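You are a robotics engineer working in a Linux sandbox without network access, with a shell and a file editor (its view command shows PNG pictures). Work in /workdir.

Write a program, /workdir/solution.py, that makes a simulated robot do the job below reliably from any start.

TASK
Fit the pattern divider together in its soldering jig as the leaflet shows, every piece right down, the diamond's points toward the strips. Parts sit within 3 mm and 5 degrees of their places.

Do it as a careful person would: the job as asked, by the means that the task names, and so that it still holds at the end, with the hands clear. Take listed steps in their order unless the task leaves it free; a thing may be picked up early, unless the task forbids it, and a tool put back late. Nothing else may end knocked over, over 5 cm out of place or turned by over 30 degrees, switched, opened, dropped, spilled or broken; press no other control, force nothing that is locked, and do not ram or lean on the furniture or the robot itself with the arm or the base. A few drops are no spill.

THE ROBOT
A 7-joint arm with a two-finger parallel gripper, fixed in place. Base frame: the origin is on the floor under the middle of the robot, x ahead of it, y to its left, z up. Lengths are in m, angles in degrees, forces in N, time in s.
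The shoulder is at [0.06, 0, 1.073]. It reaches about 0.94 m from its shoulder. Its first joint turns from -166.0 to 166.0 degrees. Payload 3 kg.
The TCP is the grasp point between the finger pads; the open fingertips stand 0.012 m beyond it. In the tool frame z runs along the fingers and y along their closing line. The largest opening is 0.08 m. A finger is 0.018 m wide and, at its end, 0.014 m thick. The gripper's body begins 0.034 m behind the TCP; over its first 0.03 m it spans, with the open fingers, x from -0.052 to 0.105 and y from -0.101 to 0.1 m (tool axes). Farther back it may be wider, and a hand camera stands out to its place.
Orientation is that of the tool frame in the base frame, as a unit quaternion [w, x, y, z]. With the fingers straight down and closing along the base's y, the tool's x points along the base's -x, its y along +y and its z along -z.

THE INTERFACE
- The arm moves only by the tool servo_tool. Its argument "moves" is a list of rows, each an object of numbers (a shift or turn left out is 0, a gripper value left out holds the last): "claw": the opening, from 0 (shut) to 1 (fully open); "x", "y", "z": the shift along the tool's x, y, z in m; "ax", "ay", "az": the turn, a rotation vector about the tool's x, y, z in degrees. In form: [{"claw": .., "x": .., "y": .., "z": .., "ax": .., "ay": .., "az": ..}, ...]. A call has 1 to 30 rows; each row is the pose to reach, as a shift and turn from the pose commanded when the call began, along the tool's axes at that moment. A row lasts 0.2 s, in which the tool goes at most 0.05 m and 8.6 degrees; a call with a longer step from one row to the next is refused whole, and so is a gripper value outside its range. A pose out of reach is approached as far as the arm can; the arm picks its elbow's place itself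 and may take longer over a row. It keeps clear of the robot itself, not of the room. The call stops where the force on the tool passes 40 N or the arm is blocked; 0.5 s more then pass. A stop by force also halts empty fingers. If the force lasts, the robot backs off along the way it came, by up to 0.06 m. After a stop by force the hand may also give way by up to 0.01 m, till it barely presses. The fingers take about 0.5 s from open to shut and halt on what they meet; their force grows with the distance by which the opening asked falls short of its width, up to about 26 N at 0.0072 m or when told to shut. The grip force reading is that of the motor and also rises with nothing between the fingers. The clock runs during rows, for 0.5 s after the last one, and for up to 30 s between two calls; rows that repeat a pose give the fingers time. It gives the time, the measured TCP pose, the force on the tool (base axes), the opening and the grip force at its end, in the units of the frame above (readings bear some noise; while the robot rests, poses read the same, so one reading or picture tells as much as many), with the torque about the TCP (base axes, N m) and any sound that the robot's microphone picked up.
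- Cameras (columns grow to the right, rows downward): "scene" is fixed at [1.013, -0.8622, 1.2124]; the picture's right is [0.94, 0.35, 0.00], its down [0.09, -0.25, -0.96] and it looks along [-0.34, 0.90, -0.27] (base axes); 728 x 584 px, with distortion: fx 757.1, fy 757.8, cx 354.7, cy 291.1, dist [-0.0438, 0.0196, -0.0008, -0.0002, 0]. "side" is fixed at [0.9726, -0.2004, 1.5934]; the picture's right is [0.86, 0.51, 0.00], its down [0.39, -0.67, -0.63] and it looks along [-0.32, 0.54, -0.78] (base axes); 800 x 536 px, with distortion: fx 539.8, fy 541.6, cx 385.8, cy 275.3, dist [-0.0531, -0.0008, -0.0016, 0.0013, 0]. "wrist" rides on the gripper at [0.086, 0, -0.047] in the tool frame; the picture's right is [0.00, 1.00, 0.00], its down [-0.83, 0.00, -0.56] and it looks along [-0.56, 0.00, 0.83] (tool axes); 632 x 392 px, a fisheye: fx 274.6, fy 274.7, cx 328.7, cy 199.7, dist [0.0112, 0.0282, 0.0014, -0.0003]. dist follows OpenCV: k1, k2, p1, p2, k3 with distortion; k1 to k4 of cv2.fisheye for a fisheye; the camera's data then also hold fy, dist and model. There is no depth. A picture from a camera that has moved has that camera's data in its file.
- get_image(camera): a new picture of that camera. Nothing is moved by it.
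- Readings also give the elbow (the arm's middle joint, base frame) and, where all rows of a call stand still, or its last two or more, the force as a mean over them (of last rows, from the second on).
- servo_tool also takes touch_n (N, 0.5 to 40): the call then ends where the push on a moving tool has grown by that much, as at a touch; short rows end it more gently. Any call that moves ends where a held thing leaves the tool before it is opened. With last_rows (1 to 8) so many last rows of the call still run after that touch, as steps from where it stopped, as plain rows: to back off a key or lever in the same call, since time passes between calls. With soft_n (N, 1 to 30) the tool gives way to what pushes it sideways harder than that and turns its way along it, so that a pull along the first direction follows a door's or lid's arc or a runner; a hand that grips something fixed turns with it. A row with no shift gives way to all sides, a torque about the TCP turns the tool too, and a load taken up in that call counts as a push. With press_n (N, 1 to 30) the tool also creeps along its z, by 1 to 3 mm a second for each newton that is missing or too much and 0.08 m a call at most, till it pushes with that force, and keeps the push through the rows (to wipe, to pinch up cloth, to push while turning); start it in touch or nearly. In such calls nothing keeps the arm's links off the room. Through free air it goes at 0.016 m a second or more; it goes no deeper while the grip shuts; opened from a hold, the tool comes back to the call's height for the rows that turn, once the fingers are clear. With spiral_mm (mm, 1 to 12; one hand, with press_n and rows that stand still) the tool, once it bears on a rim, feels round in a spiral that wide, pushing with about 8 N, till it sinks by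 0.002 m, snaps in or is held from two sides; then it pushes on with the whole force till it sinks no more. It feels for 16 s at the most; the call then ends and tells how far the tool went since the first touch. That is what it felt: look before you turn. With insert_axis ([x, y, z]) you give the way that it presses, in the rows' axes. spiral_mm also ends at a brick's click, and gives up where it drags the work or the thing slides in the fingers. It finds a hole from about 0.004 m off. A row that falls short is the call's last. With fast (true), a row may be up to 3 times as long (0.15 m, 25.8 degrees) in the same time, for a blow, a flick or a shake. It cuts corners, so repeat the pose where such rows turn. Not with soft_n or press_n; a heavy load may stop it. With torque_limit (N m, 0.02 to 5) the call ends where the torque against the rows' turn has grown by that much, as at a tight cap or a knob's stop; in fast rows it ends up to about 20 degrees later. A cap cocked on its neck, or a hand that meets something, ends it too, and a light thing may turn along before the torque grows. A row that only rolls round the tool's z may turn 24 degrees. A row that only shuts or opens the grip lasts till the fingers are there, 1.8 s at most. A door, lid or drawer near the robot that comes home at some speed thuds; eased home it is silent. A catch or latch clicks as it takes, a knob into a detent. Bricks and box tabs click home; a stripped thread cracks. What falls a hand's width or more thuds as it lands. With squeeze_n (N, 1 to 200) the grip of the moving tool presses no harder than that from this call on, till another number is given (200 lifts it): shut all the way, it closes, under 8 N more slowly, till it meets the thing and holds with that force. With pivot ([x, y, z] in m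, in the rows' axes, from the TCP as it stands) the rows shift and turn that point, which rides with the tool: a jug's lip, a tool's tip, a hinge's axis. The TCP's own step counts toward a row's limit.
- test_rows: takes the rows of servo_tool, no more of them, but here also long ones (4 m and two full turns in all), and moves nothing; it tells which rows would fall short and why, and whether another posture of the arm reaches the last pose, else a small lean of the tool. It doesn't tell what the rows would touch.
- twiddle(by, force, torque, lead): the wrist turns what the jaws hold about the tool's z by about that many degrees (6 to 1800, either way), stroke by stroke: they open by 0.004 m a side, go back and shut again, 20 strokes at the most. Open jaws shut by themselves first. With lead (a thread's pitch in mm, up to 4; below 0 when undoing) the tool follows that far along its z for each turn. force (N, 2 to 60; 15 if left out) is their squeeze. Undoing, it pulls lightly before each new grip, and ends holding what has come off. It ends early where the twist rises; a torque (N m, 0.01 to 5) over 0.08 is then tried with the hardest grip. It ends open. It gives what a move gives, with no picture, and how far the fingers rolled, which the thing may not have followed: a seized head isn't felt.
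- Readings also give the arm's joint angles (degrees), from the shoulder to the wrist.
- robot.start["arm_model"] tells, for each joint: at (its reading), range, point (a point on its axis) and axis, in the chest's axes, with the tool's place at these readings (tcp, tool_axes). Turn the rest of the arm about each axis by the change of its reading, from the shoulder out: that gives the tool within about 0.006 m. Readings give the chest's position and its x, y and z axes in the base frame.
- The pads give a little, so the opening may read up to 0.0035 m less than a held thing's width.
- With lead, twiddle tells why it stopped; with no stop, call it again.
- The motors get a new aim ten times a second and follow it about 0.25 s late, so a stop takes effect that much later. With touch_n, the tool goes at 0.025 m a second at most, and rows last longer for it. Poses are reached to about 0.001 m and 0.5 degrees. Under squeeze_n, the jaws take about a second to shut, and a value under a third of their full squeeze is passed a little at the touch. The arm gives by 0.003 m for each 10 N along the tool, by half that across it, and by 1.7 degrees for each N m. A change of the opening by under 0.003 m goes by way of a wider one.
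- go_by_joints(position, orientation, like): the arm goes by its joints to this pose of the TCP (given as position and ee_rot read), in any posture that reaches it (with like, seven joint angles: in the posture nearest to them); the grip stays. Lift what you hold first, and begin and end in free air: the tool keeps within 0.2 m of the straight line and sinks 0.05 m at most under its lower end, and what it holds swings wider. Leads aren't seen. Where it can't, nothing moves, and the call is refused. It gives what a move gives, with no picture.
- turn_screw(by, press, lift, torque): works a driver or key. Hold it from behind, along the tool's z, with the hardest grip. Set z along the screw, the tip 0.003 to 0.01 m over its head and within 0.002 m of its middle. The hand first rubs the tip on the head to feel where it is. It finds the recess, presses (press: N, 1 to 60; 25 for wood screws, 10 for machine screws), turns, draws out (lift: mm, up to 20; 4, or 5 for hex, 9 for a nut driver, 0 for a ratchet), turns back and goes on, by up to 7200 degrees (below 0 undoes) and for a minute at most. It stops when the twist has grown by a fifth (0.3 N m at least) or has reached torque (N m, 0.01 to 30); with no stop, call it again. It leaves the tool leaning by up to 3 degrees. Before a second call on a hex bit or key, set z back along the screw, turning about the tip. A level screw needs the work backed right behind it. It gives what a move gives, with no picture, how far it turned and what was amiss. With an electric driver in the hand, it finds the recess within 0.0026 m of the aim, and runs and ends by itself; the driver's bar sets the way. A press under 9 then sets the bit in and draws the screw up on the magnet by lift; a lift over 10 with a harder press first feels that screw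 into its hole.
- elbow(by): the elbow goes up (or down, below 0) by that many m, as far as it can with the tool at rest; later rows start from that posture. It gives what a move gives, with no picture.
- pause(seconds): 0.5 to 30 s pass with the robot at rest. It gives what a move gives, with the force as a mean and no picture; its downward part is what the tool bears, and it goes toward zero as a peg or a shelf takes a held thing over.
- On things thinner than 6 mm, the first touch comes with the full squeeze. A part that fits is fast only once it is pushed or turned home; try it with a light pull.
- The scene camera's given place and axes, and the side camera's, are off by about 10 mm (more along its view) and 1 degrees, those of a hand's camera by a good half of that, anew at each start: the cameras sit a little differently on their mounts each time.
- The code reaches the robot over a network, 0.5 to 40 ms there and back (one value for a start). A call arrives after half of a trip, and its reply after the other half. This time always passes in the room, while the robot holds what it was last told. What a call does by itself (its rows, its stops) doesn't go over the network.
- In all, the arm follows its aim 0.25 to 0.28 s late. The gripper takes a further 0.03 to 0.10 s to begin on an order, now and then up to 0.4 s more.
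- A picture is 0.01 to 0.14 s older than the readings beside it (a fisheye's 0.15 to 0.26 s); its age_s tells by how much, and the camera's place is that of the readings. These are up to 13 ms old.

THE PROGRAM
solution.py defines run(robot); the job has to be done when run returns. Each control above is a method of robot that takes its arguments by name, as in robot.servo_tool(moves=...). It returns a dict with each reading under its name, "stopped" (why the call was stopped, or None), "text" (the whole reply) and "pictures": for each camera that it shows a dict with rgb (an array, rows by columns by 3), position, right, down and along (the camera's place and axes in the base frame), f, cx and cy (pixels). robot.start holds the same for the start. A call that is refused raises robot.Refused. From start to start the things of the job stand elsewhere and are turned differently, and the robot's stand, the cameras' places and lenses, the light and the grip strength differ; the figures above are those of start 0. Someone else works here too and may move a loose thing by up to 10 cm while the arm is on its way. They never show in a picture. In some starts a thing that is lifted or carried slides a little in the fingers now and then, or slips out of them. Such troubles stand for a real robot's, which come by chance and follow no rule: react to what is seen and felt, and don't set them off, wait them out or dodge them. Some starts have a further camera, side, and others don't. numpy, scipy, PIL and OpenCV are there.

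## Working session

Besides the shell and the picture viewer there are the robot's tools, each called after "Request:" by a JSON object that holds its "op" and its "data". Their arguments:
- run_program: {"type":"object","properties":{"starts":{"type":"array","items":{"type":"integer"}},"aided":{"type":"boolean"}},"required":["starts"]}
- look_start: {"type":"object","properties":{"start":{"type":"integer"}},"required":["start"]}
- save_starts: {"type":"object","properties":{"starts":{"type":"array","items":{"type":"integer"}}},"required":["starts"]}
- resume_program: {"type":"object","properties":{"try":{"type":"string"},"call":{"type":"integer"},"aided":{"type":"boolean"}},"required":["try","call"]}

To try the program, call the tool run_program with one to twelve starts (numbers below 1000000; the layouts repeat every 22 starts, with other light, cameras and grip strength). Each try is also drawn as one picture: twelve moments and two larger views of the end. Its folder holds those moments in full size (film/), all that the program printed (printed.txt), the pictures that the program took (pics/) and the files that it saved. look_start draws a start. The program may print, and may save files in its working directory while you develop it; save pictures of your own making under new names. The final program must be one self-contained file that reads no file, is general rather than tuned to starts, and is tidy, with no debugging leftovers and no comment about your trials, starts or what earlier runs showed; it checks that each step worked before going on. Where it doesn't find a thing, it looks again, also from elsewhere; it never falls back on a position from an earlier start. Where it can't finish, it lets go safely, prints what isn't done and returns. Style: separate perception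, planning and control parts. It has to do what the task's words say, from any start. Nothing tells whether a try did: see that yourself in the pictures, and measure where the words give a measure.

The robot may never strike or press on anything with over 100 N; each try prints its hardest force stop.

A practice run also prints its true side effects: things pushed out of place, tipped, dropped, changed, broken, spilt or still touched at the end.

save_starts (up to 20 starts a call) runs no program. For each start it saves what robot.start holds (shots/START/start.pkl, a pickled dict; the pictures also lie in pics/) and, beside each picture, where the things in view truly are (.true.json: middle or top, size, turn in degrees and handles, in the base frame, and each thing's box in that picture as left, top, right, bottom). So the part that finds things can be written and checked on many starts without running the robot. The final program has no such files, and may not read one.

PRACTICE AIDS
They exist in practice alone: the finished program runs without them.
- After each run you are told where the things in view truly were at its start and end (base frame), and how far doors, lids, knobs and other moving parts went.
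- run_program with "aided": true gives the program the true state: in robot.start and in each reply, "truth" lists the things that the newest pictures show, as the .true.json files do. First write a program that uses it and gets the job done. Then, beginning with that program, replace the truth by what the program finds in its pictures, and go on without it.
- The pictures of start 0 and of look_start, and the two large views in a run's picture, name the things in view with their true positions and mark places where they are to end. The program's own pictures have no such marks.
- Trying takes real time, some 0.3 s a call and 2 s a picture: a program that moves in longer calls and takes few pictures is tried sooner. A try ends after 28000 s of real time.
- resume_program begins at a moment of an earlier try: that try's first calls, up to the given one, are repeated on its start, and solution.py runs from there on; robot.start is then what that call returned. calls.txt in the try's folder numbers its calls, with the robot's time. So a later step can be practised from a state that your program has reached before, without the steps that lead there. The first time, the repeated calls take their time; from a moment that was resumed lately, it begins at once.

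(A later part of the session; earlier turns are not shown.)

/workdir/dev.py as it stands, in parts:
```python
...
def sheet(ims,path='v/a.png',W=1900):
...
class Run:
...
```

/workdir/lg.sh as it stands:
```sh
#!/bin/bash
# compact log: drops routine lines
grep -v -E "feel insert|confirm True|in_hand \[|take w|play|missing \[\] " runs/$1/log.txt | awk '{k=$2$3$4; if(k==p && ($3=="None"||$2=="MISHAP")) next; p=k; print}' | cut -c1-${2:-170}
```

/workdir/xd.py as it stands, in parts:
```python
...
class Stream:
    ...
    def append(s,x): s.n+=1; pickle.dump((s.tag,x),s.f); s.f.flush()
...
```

Request:
{"op": "run_program", "data": {"starts": [46,47,48,49,50,51,52,53]}}

```text
start 46: the program ran to its end; ended at 4074 s after 3402 calls; force stops 0; side effects: none; picture: runs/031_start46/film.png
truly, at the start (base frame, m): soldering jig middle [0.608, 0.354, 0.765], turned -45.0 degrees; long brass strip middle [0.513, 0.612, 0.762], turned -45.0 degrees; tinned cross strip middle [0.753, 0.279, 0.762], turned 45.0 degrees; copper ring middle [0.273, 0.42, 0.758], turned -110.0 degrees; long brass strip middle [0.483, 0.582, 0.762], turned -45.0 degrees; tinned cross strip middle [0.783, 0.25, 0.762], turned 45.0 degrees; copper ring middle [0.393, 0.478, 0.762], turned -134.0 degrees; long brass strip middle [0.453, 0.552, 0.762], turned -45.0 degrees; tinned cross strip middle [0.812, 0.22, 0.762], turned 45.0 degrees; copper ring middle [0.399, 0.383, 0.762], turned -135.0 degrees; long brass strip middle [0.424, 0.523, 0.762], turned -45.0 degrees; tinned cross strip middle [0.842, 0.19, 0.762], turned 45.0 degrees; copper ring middle [0.535, 0.21, 0.762], turned 45.0 degrees; copper diamond middle [0.636, 0.057, 0.758], turned -103.0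 degrees; bridge handle middle [0.767, 0.027, 0.776], turned -52.0 degrees
truly, at the end (base frame, m): soldering jig middle [0.61, 0.356, 0.765], turned -45.0 degrees; long brass strip middle [0.557, 0.303, 0.782], turned -45.0 degrees; tinned cross strip middle [0.557, 0.409, 0.782], turned 45.0 degrees; copper ring middle [0.539, 0.357, 0.782], turned -97.0 degrees; long brass strip middle [0.593, 0.338, 0.782], turned -45.0 degrees; tinned cross strip middle [0.593, 0.373, 0.782], turned 45.0 degrees; copper ring middle [0.61, 0.285, 0.782], turned -175.0 degrees; long brass strip middle [0.628, 0.374, 0.782], turned -45.0 degrees; tinned cross strip middle [0.628, 0.338, 0.782], turned 45.0 degrees; copper ring middle [0.681, 0.356, 0.782], turned -150.0 degrees; long brass strip middle [0.663, 0.409, 0.782], turned -45.0 degrees; tinned cross strip middle [0.664, 0.303, 0.782], turned 45.0 degrees; copper ring middle [0.61, 0.427, 0.782], turned 60.0 degrees; copper diamond middle [0.611, 0.356, 0.782], turned 0.0 degrees; bridge handle middle [0.611, 0.355, 0.817], turned -45.0 degrees; divider board middle [0.602, 0.347, 0.75], turned -45.0 degrees
Mishap: the long strip does not go into its seat.
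Mishap: the long strip is not in the fingers.
Mishap: the long strip is not in the fingers.
Mishap: the long strip does not go into its seat.
Mishap: the long strip does not go into its seat.
Mishap: the long strip does not go into its seat.
Mishap: the long strip does not go into its seat.
Mishap: the long strip does not go into its seat.
Mishap: the long strip does not go into its seat.
Mishap: the long strip does not go into its seat.
Mishap: the long strip does not go into its seat.
Mishap: the long strip does not go into its seat.
Mishap: the long strip does not go into its seat.
Mishap: the long strip does not go into its seat.
Mishap: the long strip does not go into its seat.
Mishap: the long strip is not in the fingers.
Mishap: the long strip is not in the fingers.
Mishap: the long strip is not in the fingers.
Mishap: the cross strip is not in the fingers.
Mishap: the diamond is no longer where it was.
The divider is fitted together.

start 47: the program ran to its end; ended at 816 s after 556 calls; force stops 0; side effects: none; picture: runs/031_start47/film.png
truly, at the start (base frame, m): soldering jig middle [0.608, 0.424, 0.765], turned -45.0 degrees; long brass strip middle [0.513, 0.682, 0.762], turned -45.0 degrees; tinned cross strip middle [0.753, 0.35, 0.762], turned 45.0 degrees; copper ring middle [0.32, 0.605, 0.762], turned -10.0 degrees; long brass strip middle [0.483, 0.653, 0.762], turned -45.0 degrees; tinned cross strip middle [0.783, 0.32, 0.762], turned 45.0 degrees; copper ring middle [0.378, 0.535, 0.762], turned 118.0 degrees; long brass strip middle [0.453, 0.623, 0.762], turned -45.0 degrees; tinned cross strip middle [0.812, 0.291, 0.762], turned 45.0 degrees; copper ring middle [0.403, 0.45, 0.762], turned 31.0 degrees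; long brass strip middle [0.424, 0.593, 0.762], turned -45.0 degrees; tinned cross strip middle [0.842, 0.261, 0.762], turned 45.0 degrees; copper ring middle [0.626, 0.174, 0.762], turned -38.0 degrees; copper diamond middle [0.713, 0.122, 0.762], turned -14.0 degrees; bridge handle middle [0.832, 0.175, 0.78], turned -33.0 degrees
truly, at the end (base frame, m): soldering jig middle [0.608, 0.424, 0.765], turned -45.0 degrees; long brass strip middle [0.555, 0.371, 0.782], turned -45.0 degrees; tinned cross strip middle [0.555, 0.477, 0.782], turned 45.0 degrees; copper ring middle [0.608, 0.354, 0.782], turned -70.0 degrees; long brass strip middle [0.59, 0.406, 0.782], turned -45.0 degrees; tinned cross strip middle [0.59, 0.442, 0.782], turned 45.0 degrees; copper ring middle [0.537, 0.423, 0.782], turned 88.0 degrees; long brass strip middle [0.625, 0.442, 0.782], turned -45.0 degrees; tinned cross strip middle [0.661, 0.371, 0.782], turned 45.0 degrees; copper ring middle [0.608, 0.495, 0.782], turned 17.0 degrees; long brass strip middle [0.661, 0.478, 0.782], turned -45.0 degrees; tinned cross strip middle [0.625, 0.407, 0.782], turned 45.0 degrees; copper ring middle [0.679, 0.424, 0.782], turned -38.0 degrees; copper diamond middle [0.608, 0.424, 0.782], turned 0.0 degrees; bridge handle middle [0.608, 0.424, 0.817], turned -45.0 degrees; divider board middle [0.601, 0.417, 0.75], turned -45.0 degrees
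Mishap: the long strip is not in the fingers.
Mishap: the cross strip is not in the fingers.
Mishap: the diamond is not in the fingers.
Mishap: the diamond is not in the fingers.
Mishap: the handle is not in the fingers.
The divider is fitted together.

start 48: the program ran to its end; ended at 5761 s after 3837 calls; force stops 0; side effects: none; picture: runs/031_start48/film.png
truly, at the start (base frame, m): soldering jig middle [0.638, 0.371, 0.765], turned -47.0 degrees; long brass strip middle [0.513, 0.612, 0.762], turned -45.0 degrees; tinned cross strip middle [0.753, 0.279, 0.762], turned 45.0 degrees; copper ring middle [0.247, 0.505, 0.762], turned -26.0 degrees; long brass strip middle [0.483, 0.582, 0.762], turned -45.0 degrees; tinned cross strip middle [0.783, 0.25, 0.762], turned 45.0 degrees; copper ring middle [0.298, 0.397, 0.758], turned 120.0 degrees; long brass strip middle [0.453, 0.552, 0.762], turned -45.0 degrees; tinned cross strip middle [0.812, 0.22, 0.762], turned 45.0 degrees; copper ring middle [0.399, 0.29, 0.757], turned 119.0 degrees; long brass strip middle [0.424, 0.523, 0.762], turned -45.0 degrees; tinned cross strip middle [0.842, 0.19, 0.762], turned 45.0 degrees; copper ring middle [0.577, 0.185, 0.762], turned 92.0 degrees; copper diamond middle [0.68, 0.114, 0.762], turned -147.0 degrees; bridge handle middle [0.879, 0.122, 0.78], turned -29.0 degrees; divider board middle [0.601, 0.346, 0.75], turned -45.0 degrees
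truly, at the end (base frame, m): soldering jig middle [0.636, 0.374, 0.765], turned -48.0 degrees; long brass strip middle [0.581, 0.324, 0.782], turned -48.0 degrees; tinned cross strip middle [0.813, 0.246, 0.761], turned 45.0 degrees; copper ring middle [0.249, 0.507, 0.762], turned -26.0 degrees; long brass strip middle [0.618, 0.357, 0.782], turned -48.0 degrees; tinned cross strip middle [0.586, 0.43, 0.782], turned 42.0 degrees; copper ring middle [0.298, 0.397, 0.757], turned 120.0 degrees; long brass strip middle [0.655, 0.391, 0.782], turned -48.0 degrees; tinned cross strip middle [0.619, 0.393, 0.782], turned -138.0 degrees; copper ring middle [0.4, 0.292, 0.753], turned 120.0 degrees; long brass strip middle [0.692, 0.425, 0.782], turned -48.0 degrees; tinned cross strip middle [0.653, 0.356, 0.782], turned 42.0 degrees; copper ring middle [0.74, 0.095, 0.762], turned 90.0 degrees; copper diamond middle [0.68, 0.115, 0.762], turned -147.0 degrees; bridge handle middle [0.879, 0.122, 0.78], turned -30.0 degrees; divider board middle [0.602, 0.348, 0.75], turned -45.0 degrees
Mishap: the cross strip is not in the fingers.
Mishap: the cross strip is not in the fingers.
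Mishap: the cross strip is not in the fingers.
Mishap: the cross strip is not in the fingers.
Mishap: the cross strip is no longer where it was.
Mishap: no cross strip was found that the hand can take.
Mishap: no cross strip was found that the hand can take.
Mishap: no cross strip was found that the hand can take.
Mishap: the cross strip is no longer where it was.
Mishap: the cross strip is no longer where it was.
Mishap: the cross strip is not felt where it was seen.
Mishap: the cross strip is no longer where it was.
Mishap: the cross strip is not in the fingers.
Mishap: the cross strip is not in the fingers.
Mishap: the cross strip is not in the fingers.
Mishap: the cross strip is not in the fingers.
Mishap: the cross strip does not go into its seat.
Mishap: the cross strip is not felt where it was seen.
Mishap: the cross strip does not go into its seat.
Mishap: the cross strip does not go into its seat.
Mishap: the fingers met something before they were around the cross strip.
Mishap: the fingers met something before they were around the cross strip.
Mishap: the fingers met something before they were around the cross strip.
Mishap: the cross strip is not in the fingers.
Mishap: no cross strip was found that the hand can take.
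Stopped: too many steps went wrong.
Not fitted: 1 of 4 cross strip pieces.
Not fitted: 4 of 4 ring pieces.
Not fitted: 1 of 1 diamond pieces.
Not fitted: 1 of 1 handle pieces.

start 49: the program ran to its end; ended at 849 s after 553 calls; force stops 0; side effects: none; picture: runs/031_start49/film.png
truly, at the start (base frame, m): soldering jig middle [0.608, 0.424, 0.765], turned -45.0 degrees; long brass strip middle [0.513, 0.682, 0.762], turned -45.0 degrees; tinned cross strip middle [0.753, 0.35, 0.762], turned 45.0 degrees; copper ring middle [0.223, 0.571, 0.758], turned -102.0 degrees; long brass strip middle [0.483, 0.653, 0.762], turned -45.0 degrees; tinned cross strip middle [0.783, 0.32, 0.762], turned 45.0 degrees; copper ring middle [0.335, 0.529, 0.762], turned -112.0 degrees; long brass strip middle [0.453, 0.623, 0.762], turned -45.0 degrees; tinned cross strip middle [0.812, 0.291, 0.762], turned 45.0 degrees; copper ring middle [0.353, 0.417, 0.758], turned 108.0 degrees; long brass strip middle [0.424, 0.593, 0.762], turned -45.0 degrees; tinned cross strip middle [0.842, 0.261, 0.762], turned 45.0 degrees; copper ring middle [0.625, 0.185, 0.762], turned 75.0 degrees; copper diamond middle [0.722, 0.193, 0.762], turned -106.0 degrees; bridge handle middle [0.811, 0.104, 0.776], turned -19.0 degrees
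truly, at the end (base frame, m): soldering jig middle [0.608, 0.424, 0.765], turned -45.0 degrees; long brass strip middle [0.556, 0.371, 0.782], turned -45.0 degrees; tinned cross strip middle [0.662, 0.371, 0.782], turned 45.0 degrees; copper ring middle [0.537, 0.424, 0.782], turned 165.0 degrees; long brass strip middle [0.591, 0.406, 0.782], turned -45.0 degrees; tinned cross strip middle [0.555, 0.477, 0.782], turned 45.0 degrees; copper ring middle [0.679, 0.423, 0.782], turned -141.0 degrees; long brass strip middle [0.626, 0.442, 0.782], turned -45.0 degrees; tinned cross strip middle [0.591, 0.442, 0.782], turned 45.0 degrees; copper ring middle [0.61, 0.353, 0.782], turned 123.0 degrees; long brass strip middle [0.662, 0.477, 0.782], turned -45.0 degrees; tinned cross strip middle [0.626, 0.406, 0.782], turned 45.0 degrees; copper ring middle [0.608, 0.494, 0.782], turned 90.0 degrees; copper diamond middle [0.608, 0.425, 0.782], turned -179.0 degrees; bridge handle middle [0.608, 0.424, 0.817], turned -45.0 degrees; divider board middle [0.601, 0.417, 0.75], turned -45.0 degrees
Mishap: the long strip is not in the fingers.
Mishap: the cross strip is not in the fingers.
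Mishap: the cross strip is not in the fingers.
Mishap: the diamond is no longer where it was.
Mishap: the diamond is not in the fingers.
The divider is fitted together.

start 50: the program ran to its end; ended at 2681 s after 1767 calls; force stops 0; side effects: none; picture: runs/031_start50/film.png
truly, at the start (base frame, m): soldering jig middle [0.602, 0.448, 0.765], turned 39.0 degrees; long brass strip middle [0.477, 0.718, 0.762], turned -45.0 degrees; tinned cross strip middle [0.718, 0.385, 0.762], turned 45.0 degrees; copper ring middle [0.247, 0.628, 0.762], turned 74.0 degrees; long brass strip middle [0.448, 0.688, 0.762], turned -45.0 degrees; tinned cross strip middle [0.747, 0.356, 0.762], turned 45.0 degrees; copper ring middle [0.355, 0.571, 0.762], turned 153.0 degrees; long brass strip middle [0.418, 0.658, 0.762], turned -45.0 degrees; tinned cross strip middle [0.777, 0.326, 0.762], turned 45.0 degrees; copper ring middle [0.338, 0.431, 0.758], turned -54.0 degrees; long brass strip middle [0.388, 0.629, 0.762], turned -45.0 degrees; tinned cross strip middle [0.807, 0.296, 0.762], turned 45.0 degrees; copper ring middle [0.579, 0.193, 0.759], turned 110.0 degrees; copper diamond middle [0.695, 0.248, 0.762], turned -129.0 degrees; bridge handle middle [0.819, 0.228, 0.78], turned -45.0 degrees
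truly, at the end (base frame, m): soldering jig middle [0.601, 0.45, 0.765], turned 38.0 degrees; long brass strip middle [0.554, 0.509, 0.782], turned -142.0 degrees; tinned cross strip middle [0.581, 0.434, 0.782], turned 129.0 degrees; copper ring middle [0.61, 0.521, 0.782], turned 37.0 degrees; long brass strip middle [0.585, 0.469, 0.782], turned -142.0 degrees; tinned cross strip middle [0.541, 0.403, 0.782], turned 128.0 degrees; copper ring middle [0.671, 0.442, 0.782], turned 112.0 degrees; long brass strip middle [0.616, 0.43, 0.782], turned -142.0 degrees; tinned cross strip middle [0.659, 0.496, 0.782], turned 128.0 degrees; copper ring middle [0.592, 0.38, 0.782], turned -30.0 degrees; long brass strip middle [0.647, 0.391, 0.782], turned -142.0 degrees; tinned cross strip middle [0.62, 0.466, 0.782], turned 128.0 degrees; copper ring middle [0.531, 0.458, 0.782], turned 137.0 degrees; copper diamond middle [0.601, 0.45, 0.782], turned -97.0 degrees; bridge handle middle [0.602, 0.451, 0.817], turned 38.0 degrees; divider board middle [0.566, 0.453, 0.75], turned -45.0 degrees
Mishap: the long strip is not in the fingers.
Mishap: the ring is no longer where it was.
Mishap: the cross strip is not in the fingers.
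Mishap: the fingers met something before they were around the cross strip.
Mishap: the cross strip is not in the fingers.
Mishap: the cross strip is not in the fingers.
Mishap: the fingers met something before they were around the cross strip.
Mishap: the fingers met something before they were around the cross strip.
Mishap: the cross strip is not in the fingers.
Mishap: the fingers met something before they were around the cross strip.
Mishap: the fingers met something before they were around the cross strip.
Mishap: the cross strip is not in the fingers.
Mishap: the fingers met something before they were around the cross strip.
Mishap: the fingers met something before they were around the cross strip.
Mishap: the cross strip is not in the fingers.
Mishap: the fingers met something before they were around the cross strip.
Mishap: no cross strip was found that the hand can take.
Mishap: the fingers met something before they were around the cross strip.
Mishap: the cross strip is no longer where it was.
Mishap: no cross strip was found that the hand can take.
The divider is fitted together.

start 51: the program ran to its end; ended at 876 s after 581 calls; force stops 0; side effects: none; picture: runs/031_start51/film.png
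truly, at the start (base frame, m): soldering jig middle [0.573, 0.389, 0.765], turned -45.0 degrees; long brass strip middle [0.477, 0.647, 0.762], turned -45.0 degrees; tinned cross strip middle [0.718, 0.315, 0.762], turned 45.0 degrees; copper ring middle [0.199, 0.613, 0.753], turned -106.0 degrees; long brass strip middle [0.448, 0.617, 0.762], turned -45.0 degrees; tinned cross strip middle [0.747, 0.285, 0.762], turned 45.0 degrees; copper ring middle [0.235, 0.5, 0.762], turned -35.0 degrees; long brass strip middle [0.418, 0.588, 0.762], turned -45.0 degrees; tinned cross strip middle [0.777, 0.255, 0.762], turned 45.0 degrees; copper ring middle [0.29, 0.4, 0.757], turned -110.0 degrees; long brass strip middle [0.388, 0.558, 0.762], turned -45.0 degrees; tinned cross strip middle [0.807, 0.226, 0.762], turned 45.0 degrees; copper ring middle [0.544, 0.153, 0.758], turned 131.0 degrees; copper diamond middle [0.596, 0.105, 0.759], turned -9.0 degrees; bridge handle middle [0.738, 0.057, 0.776], turned -25.0 degrees
truly, at the end (base frame, m): soldering jig middle [0.572, 0.39, 0.765], turned -45.0 degrees; long brass strip middle [0.59, 0.407, 0.782], turned -45.0 degrees; tinned cross strip middle [0.519, 0.443, 0.782], turned 45.0 degrees; copper ring middle [0.572, 0.318, 0.782], turned -136.0 degrees; long brass strip middle [0.554, 0.372, 0.782], turned -45.0 degrees; tinned cross strip middle [0.554, 0.407, 0.782], turned 45.0 degrees; copper ring middle [0.642, 0.39, 0.782], turned -81.0 degrees; long brass strip middle [0.519, 0.336, 0.782], turned 135.0 degrees; tinned cross strip middle [0.59, 0.372, 0.782], turned 45.0 degrees; copper ring middle [0.502, 0.389, 0.782], turned -78.0 degrees; long brass strip middle [0.625, 0.443, 0.782], turned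 -45.0 degrees; tinned cross strip middle [0.625, 0.337, 0.782], turned 45.0 degrees; copper ring middle [0.571, 0.461, 0.782], turned 157.0 degrees; copper diamond middle [0.572, 0.39, 0.782], turned -1.0 degrees; bridge handle middle [0.572, 0.389, 0.817], turned -45.0 degrees; divider board middle [0.566, 0.382, 0.75], turned -45.0 degrees
Mishap: the long strip is not in the fingers.
Mishap: the long strip is not in the fingers.
Mishap: the long strip is not in the fingers.
Mishap: the long strip is not in the fingers.
Mishap: the long strip is not in the fingers.
Mishap: the cross strip is not in the fingers.
Mishap: the ring is not in the fingers.
The divider is fitted together.

start 52: the program ran to its end; ended at 657 s after 441 calls; force stops 0; side effects: none; picture: runs/031_start52/film.png
truly, at the start (base frame, m): soldering jig middle [0.581, 0.353, 0.765], turned 37.0 degrees; long brass strip middle [0.513, 0.612, 0.762], turned -45.0 degrees; tinned cross strip middle [0.753, 0.279, 0.762], turned 45.0 degrees; copper ring middle [0.25, 0.499, 0.762], turned -170.0 degrees; long brass strip middle [0.483, 0.582, 0.762], turned -45.0 degrees; tinned cross strip middle [0.783, 0.25, 0.762], turned 45.0 degrees; copper ring middle [0.381, 0.465, 0.762], turned -150.0 degrees; long brass strip middle [0.453, 0.552, 0.762], turned -45.0 degrees; tinned cross strip middle [0.812, 0.22, 0.762], turned 45.0 degrees; copper ring middle [0.343, 0.353, 0.758], turned 26.0 degrees; long brass strip middle [0.424, 0.523, 0.762], turned -45.0 degrees; tinned cross strip middle [0.842, 0.19, 0.762], turned 45.0 degrees; copper ring middle [0.653, 0.103, 0.762], turned 151.0 degrees; copper diamond middle [0.7, 0.052, 0.762], turned 31.0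 degrees; bridge handle middle [0.885, 0.148, 0.78], turned -28.0 degrees; divider board middle [0.601, 0.346, 0.75], turned -45.0 degrees
truly, at the end (base frame, m): soldering jig middle [0.581, 0.353, 0.765], turned 37.0 degrees; long brass strip middle [0.535, 0.412, 0.782], turned -143.0 degrees; tinned cross strip middle [0.64, 0.399, 0.782], turned 127.0 degrees; copper ring middle [0.59, 0.423, 0.782], turned 153.0 degrees; long brass strip middle [0.565, 0.373, 0.782], turned -143.0 degrees; tinned cross strip middle [0.601, 0.368, 0.782], turned 127.0 degrees; copper ring middle [0.572, 0.283, 0.782], turned 157.0 degrees; long brass strip middle [0.596, 0.333, 0.782], turned -142.0 degrees; tinned cross strip middle [0.521, 0.307, 0.782], turned 127.0 degrees; copper ring middle [0.511, 0.363, 0.782], turned 51.0 degrees; long brass strip middle [0.626, 0.293, 0.782], turned -143.0 degrees; tinned cross strip middle [0.561, 0.338, 0.782], turned 127.0 degrees; copper ring middle [0.651, 0.343, 0.782], turned 173.0 degrees; copper diamond middle [0.581, 0.354, 0.782], turned 82.0 degrees; bridge handle middle [0.582, 0.353, 0.817], turned 37.0 degrees; divider board middle [0.601, 0.346, 0.75], turned -45.0 degrees
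Mishap: the cross strip is not in the fingers.
Mishap: the handle is not in the fingers.
The divider is fitted together.

start 53: the program ran to its end; ended at 771 s after 523 calls; force stops 0; side effects: none; picture: runs/031_start53/film.png
truly, at the start (base frame, m): soldering jig middle [0.617, 0.375, 0.765], turned 126.0 degrees; long brass strip middle [0.513, 0.612, 0.762], turned -45.0 degrees; tinned cross strip middle [0.753, 0.279, 0.762], turned 45.0 degrees; copper ring middle [0.238, 0.5, 0.76], turned -55.0 degrees; long brass strip middle [0.483, 0.582, 0.762], turned -45.0 degrees; tinned cross strip middle [0.783, 0.25, 0.762], turned 45.0 degrees; copper ring middle [0.339, 0.388, 0.762], turned 154.0 degrees; long brass strip middle [0.453, 0.552, 0.762], turned -45.0 degrees; tinned cross strip middle [0.812, 0.22, 0.762], turned 45.0 degrees; copper ring middle [0.385, 0.317, 0.759], turned -119.0 degrees; long brass strip middle [0.424, 0.523, 0.762], turned -45.0 degrees; tinned cross strip middle [0.842, 0.19, 0.762], turned 45.0 degrees; copper ring middle [0.588, 0.139, 0.762], turned 108.0 degrees; copper diamond middle [0.726, 0.045, 0.762], turned -142.0 degrees; bridge handle middle [0.854, 0.122, 0.78], turned -45.0 degrees
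truly, at the end (base frame, m): soldering jig middle [0.617, 0.375, 0.765], turned 126.0 degrees; long brass strip middle [0.556, 0.331, 0.782], turned -54.0 degrees; tinned cross strip middle [0.573, 0.436, 0.782], turned 36.0 degrees; copper ring middle [0.547, 0.385, 0.782], turned 14.0 degrees; long brass strip middle [0.596, 0.36, 0.782], turned -54.0 degrees; tinned cross strip middle [0.602, 0.395, 0.782], turned 36.0 degrees; copper ring middle [0.686, 0.364, 0.782], turned 130.0 degrees; long brass strip middle [0.637, 0.39, 0.782], turned -54.0 degrees; tinned cross strip middle [0.631, 0.355, 0.782], turned 36.0 degrees; copper ring middle [0.605, 0.304, 0.782], turned 18.0 degrees; long brass strip middle [0.677, 0.419, 0.782], turned -54.0 degrees; tinned cross strip middle [0.66, 0.314, 0.782], turned 36.0 degrees; copper ring middle [0.627, 0.444, 0.782], turned 130.0 degrees; copper diamond middle [0.618, 0.375, 0.782], turned -98.0 degrees; bridge handle middle [0.617, 0.375, 0.817], turned -54.0 degrees; divider board middle [0.601, 0.347, 0.75], turned -45.0 degrees
Mishap: the cross strip is not in the fingers.
Mishap: the cross strip is not in the fingers.
Mishap: the cross strip is not in the fingers.
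Mishap: the ring is not in the fingers.
Mishap: the ring is not in the fingers.
The divider is fitted together.
```

```bash
cd /workdir; sed -n '1,75p' runs/031_start46/log.txt | cut -c1-170
```

```text
36 update [729.1 110.4 768.2] missing ['long strip', 'ring'] 17.4s
36 update [436.2 564.1 768.2] missing [] 7.5s
36 survey q 0.72 jig [607.3 353.5 749.2] 135.0 bias [ 1. -0.  0.] mount [ 1.4  3.2 -7.7  0.  -0.6 -0.1] clutter 63 823.8 41s
36 next_plan seat long strip [422.4 522.4 762.3] tilt 1 cost 1.0 hold [0. 0. 6.] lean 0 roll 0 j7 -80 0.5s
39 confirm True long strip [422.5 522.4 762.3] 1.02 0.99 0.55 2631 
43 take w 1.9
47 in_hand [ 0.3  0.2 -0.7  0.2 -0.3 -0. ]
50 feel insert 4 T [-0.3  1.  12.9] [-0.2  0.1  0.6] [ 3.  2. -3.]
51 feel insert 10 - [0.1 0.6 2.9] [-1.6  0.3  3.2] [18. 17. -3.]
53 next_plan seat long strip [452.2 552.3 762.2] tilt 0 cost 0.9 hold [0. 0. 6.] lean 0 roll 0 j7 -80 0.4s
57 confirm True long strip [452.2 552.3 762.3] 1.07 0.98 0.68 2630 
61 take w 1.7
62 INJECT long strip 6 9 [567. 432. 821.]
67 in_hand [ 0.8 -0.1  8.   0.1 -0.2 -0. ]
71 feel insert 4 T [-0.1 -0.3  9.3] [-0.1  0.2  1.1] [-2. -1.  2.]
72 feel insert 10 T [ 0.3 -0.2  9.2] [ 1.3 -0.5  0.3] [4. 1. 0.]
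75 in_hand [-1.   0.5  1.8  0.1 -1.4  0.1]
78 feel insert 4 T [-0.5 -0.4  9.3] [-0.5  0.1  1.2] [ 6.  9. -1.]
79 feel insert 10 T [-0.4 -0.2  9.3] [-1.1 -0.1  0.3] [ 0. -2. -2.]
82 in_hand [ 0.2  0.2  4.4  0.  -1.1  0.2]
85 feel feel_underside 3 T [-0.2  0.3  1.2] [-0.1 -0.5  0.2] [-2.  2.  1.]
90 feel insert 4 T [-0.4 -0.1 11.6] [ 0.6 -0.6  0.9] [-5. -9.  4.]
91 feel insert 10 T [ 0.1  0.4 11.5] [-0.6  0.1  1.4] [-3. -4. -4.]
94 in_hand [ 0.2  0.3  2.4  0.1 -0.7 -0. ]
97 feel insert 4 T [-0.2  0.5 11.5] [-0.6  0.6 -1. ] [-5. -6.  3.]
98 feel insert 10 T [-0.4  0.2 11.5] [-0.2 -0.5  1.9] [ 0. -2.  1.]
101 in_hand [-0.2  0.1  0.4  0.2  0.5 -0.1]
103 feel insert 4 T [ 0.5  0.5 11.5] [ 0.6 -0.7 -0.7] [-3. -2. -2.]
104 feel insert 10 T [ 1.4 -0.4 11.7] [-0.4  0.4  0.9] [-9. -7. -1.]
122 in_hand [-1.1  0.2  3.5  0.1 -0.8  0.1]
125 feel insert 4 T [ 0.   0.2 11.6] [-1.1 -0.1 -0.6] [-2. -2. -1.]
126 feel insert 10 T [ 0.3  0.5 11.5] [-1.1 -0.3  0.8] [-4.  5.  1.]
129 in_hand [-0.4 -0.1  3.3  0.1 -1.2  0.1]
133 feel insert 4 T [ 0.2  0.3 11.7] [ 0.3 -1.   1. ] [8. 9. 5.]
134 feel insert 10 T [ 0.5  0.6 11.6] [-0.3  0.1  1.5] [0. 3. 3.]
137 in_hand [-1.  -0.   3.5  0.  -1.3  0.4]
140 feel feel_underside 3 T [ 0.5 -0.   7.4] [-0.3 -0.2  0. ] [1. 1. 1.]
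145 feel insert 4 T [ 0.1 -0.2 12.1] [-0.1 -0.1  0.4] [-2. -1.  1.]
146 feel insert 10 T [ 0.2 -0.1 12. ] [-0.4  0.   1.8] [-4. -4.  0.]
149 in_hand [ 1.3  0.1  2.3  0.  -1.   0.2]
152 feel insert 4 T [-0.1 -1.  12.1] [ 1.2  0.7 -0.4] [ 0. -2. -2.]
153 feel insert 10 T [ 0.4  0.2 12.3] [ 0.5  0.2 -0.3] [ 1. -2. -3.]
156 in_hand [ 1.1  0.1  1.9  0.2 -0.3 -0.2]
160 feel insert 4 T [ 0.5  0.  12.1] [0.6 0.1 0.8] [1. 1. 2.]
161 feel insert 10 T [ 0.5  0.1 12.1] [0.1 0.1 1.8] [-5.  0.  0.]
164 in_hand [ 1.2  0.   1.9  0.2  0.4 -0.2]
167 feel insert 4 T [-0.2 -0.3 12.1] [-0.8  0.2  0.7] [-5. -6.  2.]
168 feel insert 10 T [ 0.2  0.2 12.1] [-0.2  0.3  1.3] [ 0. -4. -5.]
171 in_hand [0.3 0.2 1.9 0.1 0.1 0. ]
175 feel insert 4 T [ 0.  -0.7 12. ] [ 0.  -0.2  0.3] [6. 6. 1.]
176 feel insert 10 T [ 0.4 -0.4 11.9] [-1.4 -0.6  0.4] [-6. -2.  1.]
179 in_hand [-0.1  0.2  2.2  0.  -0.1  0.1]
183 feel insert 4 T [-0.5  0.7 12.2] [-1.4 -0.1 -0.1] [1. 5. 0.]
184 feel insert 10 T [ 0.5  0.1 12. ] [ 0.1 -0.3  1.8] [-2.  2.  2.]
187 in_hand [-0.1  0.1  1.3  0.  -0.7  0.1]
190 feel feel_underside 3 T [-0.3 -0.   6.8] [ 0.  -0.3 -0.3] [0. 0. 1.]
195 feel insert 4 T [ 1.3 -0.3 13.3] [-0.3 -0.2  0.5] [-1.  0.  4.]
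196 feel insert 10 T [ 1.  -0.2 13.2] [-0.5  0.2 -0.1] [2. 2. 5.]
199 in_hand [ 1.4 -0.   1.7  0.1  0.5  0. ]
202 feel insert 4 T [-0.1  0.4 13.5] [-0.3  0.4 -0.2] [-5. -4.  1.]
203 feel insert 10 T [-0.1  1.3 13.4] [0.2 0.3 0.9] [-5. -5. -3.]
206 in_hand [-1.3  0.3  3.   0.  -0.7  0.2]
210 feel insert 4 T [-0.   0.5 13.2] [-0.4 -0.1  0.5] [-2.  0.  2.]
211 feel insert 10 T [-0.   0.4 13.2] [ 1.1 -0.5  1.1] [2. 1. 0.]
214 in_hand [ 0.8  0.2  2.2  0.1  0.4 -0.2]
218 feel insert 4 T [ 0.4 -0.9 13.3] [-1.4 -0.7  0.4] [-7. -3. -1.]
219 feel insert 10 T [ 1.1 -0.1 13.1] [ 0.5 -0.2  0.7] [-8. -5.  1.]
222 in_hand [ 1.1  0.1  1.3  0.  -0.1  0.1]
226 feel insert 4 T [ 0.  -0.7 13.3] [-0.6  0.4 -0.2] [-7. -3.  1.]
227 feel insert 10 T [ 0.7 -0.  13.4] [-0.9  0.   0.6] [-4. -2. -1.]
230 in_hand [ 0.7  0.   2.   0.2  0.7 -0. ]
232 feel insert 4 T [ 0.1 -0.1 13.2] [0.1 0.  0. ] [ 3.  5. -1.]
233 feel insert 10 T [ 0.  -0.1 13.2] [ 0.6 -0.5  0.8] [0. 0. 5.]
234 MISHAP in seat the long strip does not go into its seat [624.9 371.2 782.2]
238 in_hand [-0.7  0.2  2.6  0.1  0.4 -0. ]
```

```bash
cd /workdir && ./lg.sh 031_start46 170 | grep -v "feel_underside" | sed -n '4,90p'; cat > t48.py <<'E'
from dev import *
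R=Run('031_start46'); K=sorted(R.V); print(K[:50])
ims=[]
for i in (67,75,82,94,122,238):
    i=min(K,key=lambda k:abs(k-i)); im=cv2.resize(R.V[i].rgb[...,::-1],None,fx=1.5,fy=1.5); cv2.putText(im,str(i),(5,25),0,.8,(0,255,255),2); ims.append(im)
sheet(ims)
E
python t48.py
```

```text
53 next_plan seat long strip [452.2 552.3 762.2] tilt 0 cost 0.9 hold [0. 0. 6.] lean 0 roll 0 j7 -80 0.4s
62 INJECT long strip 6 9 [567. 432. 821.]
234 MISHAP in seat the long strip does not go into its seat [624.9 371.2 782.2]
265 next_plan seat long strip [451.9 551.8 762.2] tilt 0 cost 0.8 hold [0. 0. 6.] lean 0 roll 0 j7 -80 0.3s
273 MISHAP in seat the long strip is not in the fingers [451.9 552.9 799.9]
287 adopt long strip [453.2 551.7 762.2] tilt 0 0.79 0.59 0.50
287 next_plan seat long strip [453.2 551.7 762.2] tilt 0 cost 0.8 hold [0. 0. 6.] lean 0 roll 0 j7 -81 0.3s
295 MISHAP in seat the long strip is not in the fingers [452.4 552.  806.1]
308 adopt long strip [453.9 550.9 762.2] tilt 0 0.84 0.59 0.59
308 next_plan seat long strip [453.9 550.9 762.2] tilt 0 cost 0.9 hold [0. 0. 6.] lean 0 roll 0 j7 -81 0.4s
488 MISHAP in seat the long strip does not go into its seat [624.9 371.2 782.2]
530 next_plan seat long strip [452.2 552.1 762.2] tilt 0 cost 0.8 hold [0. 0. 6.] lean 0 roll 0 j7 -80 0.3s
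713 MISHAP in seat the long strip does not go into its seat [624.9 371.2 782.2]
755 next_plan seat long strip [452.2 552.1 762.2] tilt 0 cost 0.8 hold [0. 0. 6.] lean 0 roll 0 j7 -80 0.4s
940 MISHAP in seat the long strip does not go into its seat [624.9 371.2 782.2]
981 next_plan seat long strip [452.2 552.1 762.2] tilt 0 cost 0.8 hold [0. 0. 6.] lean 0 roll 0 j7 -80 0.2s
1161 MISHAP in seat the long strip does not go into its seat [624.9 371.2 782.2]
1186 next_plan seat long strip [452.2 552.1 762.2] tilt 0 cost 0.8 hold [0. 0. 6.] lean 0 roll 0 j7 -80 0.2s
1371 MISHAP in seat the long strip does not go into its seat [624.9 371.2 782.2]
1375 in_hand None
1396 move_jig [608.  354.5 749.2] 135.02373665765495
1396 next_plan seat long strip [452.2 552.1 762.2] tilt 0 cost 0.8 hold [0. 0. 6.] lean 0 roll 0 j7 -80 0.3s
1578 MISHAP in seat the long strip does not go into its seat [625.7 372.2 782.2]
1622 next_plan seat long strip [452.2 552.1 762.2] tilt 0 cost 0.8 hold [0. 0. 6.] lean 0 roll 0 j7 -80 0.3s
1800 MISHAP in seat the long strip does not go into its seat [625.7 372.2 782.2]
1824 next_plan seat long strip [452.2 552.1 762.2] tilt 0 cost 0.8 hold [0. 0. 6.] lean 0 roll 0 j7 -80 0.3s
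2009 MISHAP in seat the long strip does not go into its seat [625.7 372.2 782.2]
2052 next_plan seat long strip [452.2 552.1 762.2] tilt 0 cost 0.8 hold [0. 0. 6.] lean 0 roll 0 j7 -80 0.2s
2233 MISHAP in seat the long strip does not go into its seat [625.7 372.2 782.2]
2274 next_plan seat long strip [452.2 552.1 762.2] tilt 0 cost 0.8 hold [0. 0. 6.] lean 0 roll 0 j7 -80 0.3s
2457 MISHAP in seat the long strip does not go into its seat [625.7 372.2 782.2]
2500 next_plan seat long strip [452.2 552.1 762.2] tilt 0 cost 0.8 hold [0. 0. 6.] lean 0 roll 0 j7 -80 0.2s
2567 move_jig [608.8 355.2 749.2] 134.98593834919222
2682 MISHAP in seat the long strip does not go into its seat [626.5 372.9 782.2]
2715 next_plan seat long strip [452.2 552.1 762.2] tilt 0 cost 0.8 hold [0. 0. 6.] lean 0 roll 0 j7 -80 0.2s
2901 MISHAP in seat the long strip does not go into its seat [626.5 372.9 782.2]
2940 next_plan seat long strip [452.2 552.1 762.2] tilt 0 cost 0.8 hold [0. 0. 6.] lean 0 roll 0 j7 -80 0.2s
2948 INJECT long strip 9 9 [627. 373. 820.]
2950 MISHAP in seat the long strip is not in the fingers [625.7 374.8 818.6]
2964 adopt long strip [575.3 425.6 791.6] tilt 6 1.20 1.06 0.61
2964 next_plan seat long strip [575.3 425.6 791.6] tilt 6 cost 1.0 hold [0. 0. 6.] lean 0 roll 0 j7 -97 0.1s
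2973 INJECT long strip 2 3 [609. 390. 825.]
2975 MISHAP in seat the long strip is not in the fingers [625.9 372.7 824.7]
2988 adopt long strip [585.5 414.4 790.6] tilt 5 1.16 1.03 0.62
2988 next_plan seat long strip [585.5 414.4 790.6] tilt 5 cost 1.0 hold [0. 0. 6.] lean 0 roll 0 j7 -98 0.1s
3006 next_plan seat long strip [482.  582.  762.2] tilt 0 cost 0.9 hold [0. 0. 6.] lean 0 roll 0 j7 -81 0.2s
3015 INJECT long strip 7 10 [558. 411. 835.]
3017 MISHAP in seat the long strip is not in the fingers [590.8 338.2 821. ]
3031 adopt long strip [549.3 433.5 794.1] tilt 0 1.16 1.07 0.77
3031 next_plan seat long strip [549.3 433.5 794.1] tilt 0 cost 2.2 hold [10.  0.  6.] lean 0 roll 0 j7 -92 0.1s
3050 next_plan seat long strip [511.7 611.7 762.2] tilt 0 cost 0.9 hold [0. 0. 6.] lean 0 roll 0 j7 -81 0.1s
3082 next_plan seat cross strip [751.8 279.5 762.3] tilt 1 cost 1.4 hold [ 0.  0. 13.] lean 0 roll 0 j7 -23 0.3s
3099 next_plan seat cross strip [781.7 249.6 762.3] tilt 1 cost 0.2 hold [0. 0. 6.] lean 0 roll 0 j7 -26 0.3s
3107 INJECT cross strip 6 8 [663. 327. 834.]
3109 MISHAP in seat the cross strip is not in the fingers [589.8 372.4 835.3]
3121 adopt cross strip [678.5 322.3 796.6] tilt 91 1.18 1.15 0.99
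3121 next_plan park ring [392.  478.  762.2] tilt 0 cost 0.1 hold [ 0.  0. 15.] lean 0 roll 0 j7 -35 1.1s
3133 feel set_down 3 T [1.3 1.  8.3] [ 0.2 -0.1 -0.6] [1. 0. 2.]
3147 adopt ring [499.4 599.6 762.5] tilt 0 1.17 1.17 0.65
3147 next_plan erect cross strip [678.5 322.3 796.6] tilt 91 cost 22.3 hold [10. -7.  0.] lean 90 roll 0 j7 -16 0.1s
3160 feel set_down 3 T [0.3 1.1 9.5] [-0.3 -0.7 -0.3] [-1.  2.  0.]
3162 feel erect 5 - [-1.5 -0.3 -0.3] [ 0.5 -0.3  0. ] [ 1.  3. -1.]
3164 feel erect 3 T [-0.1  0.3  3.2] [ 0.2 -0.2 -0.4] [ 4.  0. -2.]
3166 feel erect 5 - [ 0.4 -1.1 -0.1] [-1.1  0.5  0.6] [-3.  0. -2.]
3167    erect grip 9.0 -> 9.7 [ 0.3  0.4 -0.1]
3169    erect grip 0 -> 1.4 [-1.2 -1.  -0.4]
3179 next_plan seat cross strip [811.2 219.8 762.2] tilt 0 cost 0.2 hold [0. 0. 6.] lean 0 roll 0 j7 -29 0.2s
3196 next_plan seat cross strip [840.9 189.9 762.2] tilt 0 cost 2.0 hold [ 0.   0.  14.1] lean 8 roll 0 j7 -32 0.1s
3227 next_plan seat ring [397.6 383.2 762. ] tilt 0 cost 0.0 hold [ 0.  0. 15.] lean 0 roll 0 j7 -27 0.1s
3245 next_plan seat ring [534.3 210.2 762.4] tilt 0 cost 0.1 hold [ 0.  0. 15.] lean 0 roll 0 j7 -36 0.1s
3262 next_plan seat ring [499.4 599.6 762.5] tilt 0 cost 0.1 hold [ 0.  0. 15.] lean 0 roll 0 j7 -36 0.0s
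3280 next_plan seat ring [271.6 419.6 757.9] tilt 13 cost 0.5 hold [ 0.  0. 15.] lean 0 roll 0 j7 20 0.0s
3310 next_plan seat diamond [634.5  56.5 757.4] tilt 20 cost 3.4 hold [ 0.   0.  17.6] lean 24 roll 0 j7 -71 0.1s
3313 confirm False diamond [634.5  56.5 757.4] 0.52 0.62 0.59 559 
3313 MISHAP in approach the diamond is no longer where it was [634.5  56.5 757.4]
3326 adopt diamond [632.9  55.6 753.1] tilt 0 1.08 1.02 0.62
3326 next_plan seat diamond [632.9  55.6 753.1] tilt 0 cost 0.5 hold [ 0.  0. 15.] lean 0 roll 0 j7 22 0.0s
3363 next_plan seat handle [764.8  26.2 775.9] tilt 4 cost 0.3 hold [ 0.  0. 24.] lean 0 roll 0 j7 -36 0.1s
[3, 6, 9, 12, 15, 18, 21, 24, 27, 30, 33, 36, 39, 47, 57, 67, 75, 82, 94, 101, 110, 113, 116, 119, 122, 129, 137, 149, 156, 164, 171, 179, 187, 199, 206, 214, 222, 230, 238, 246, 256, 259, 262, 265, 268, 278, 281, 284, 287, 290]
```

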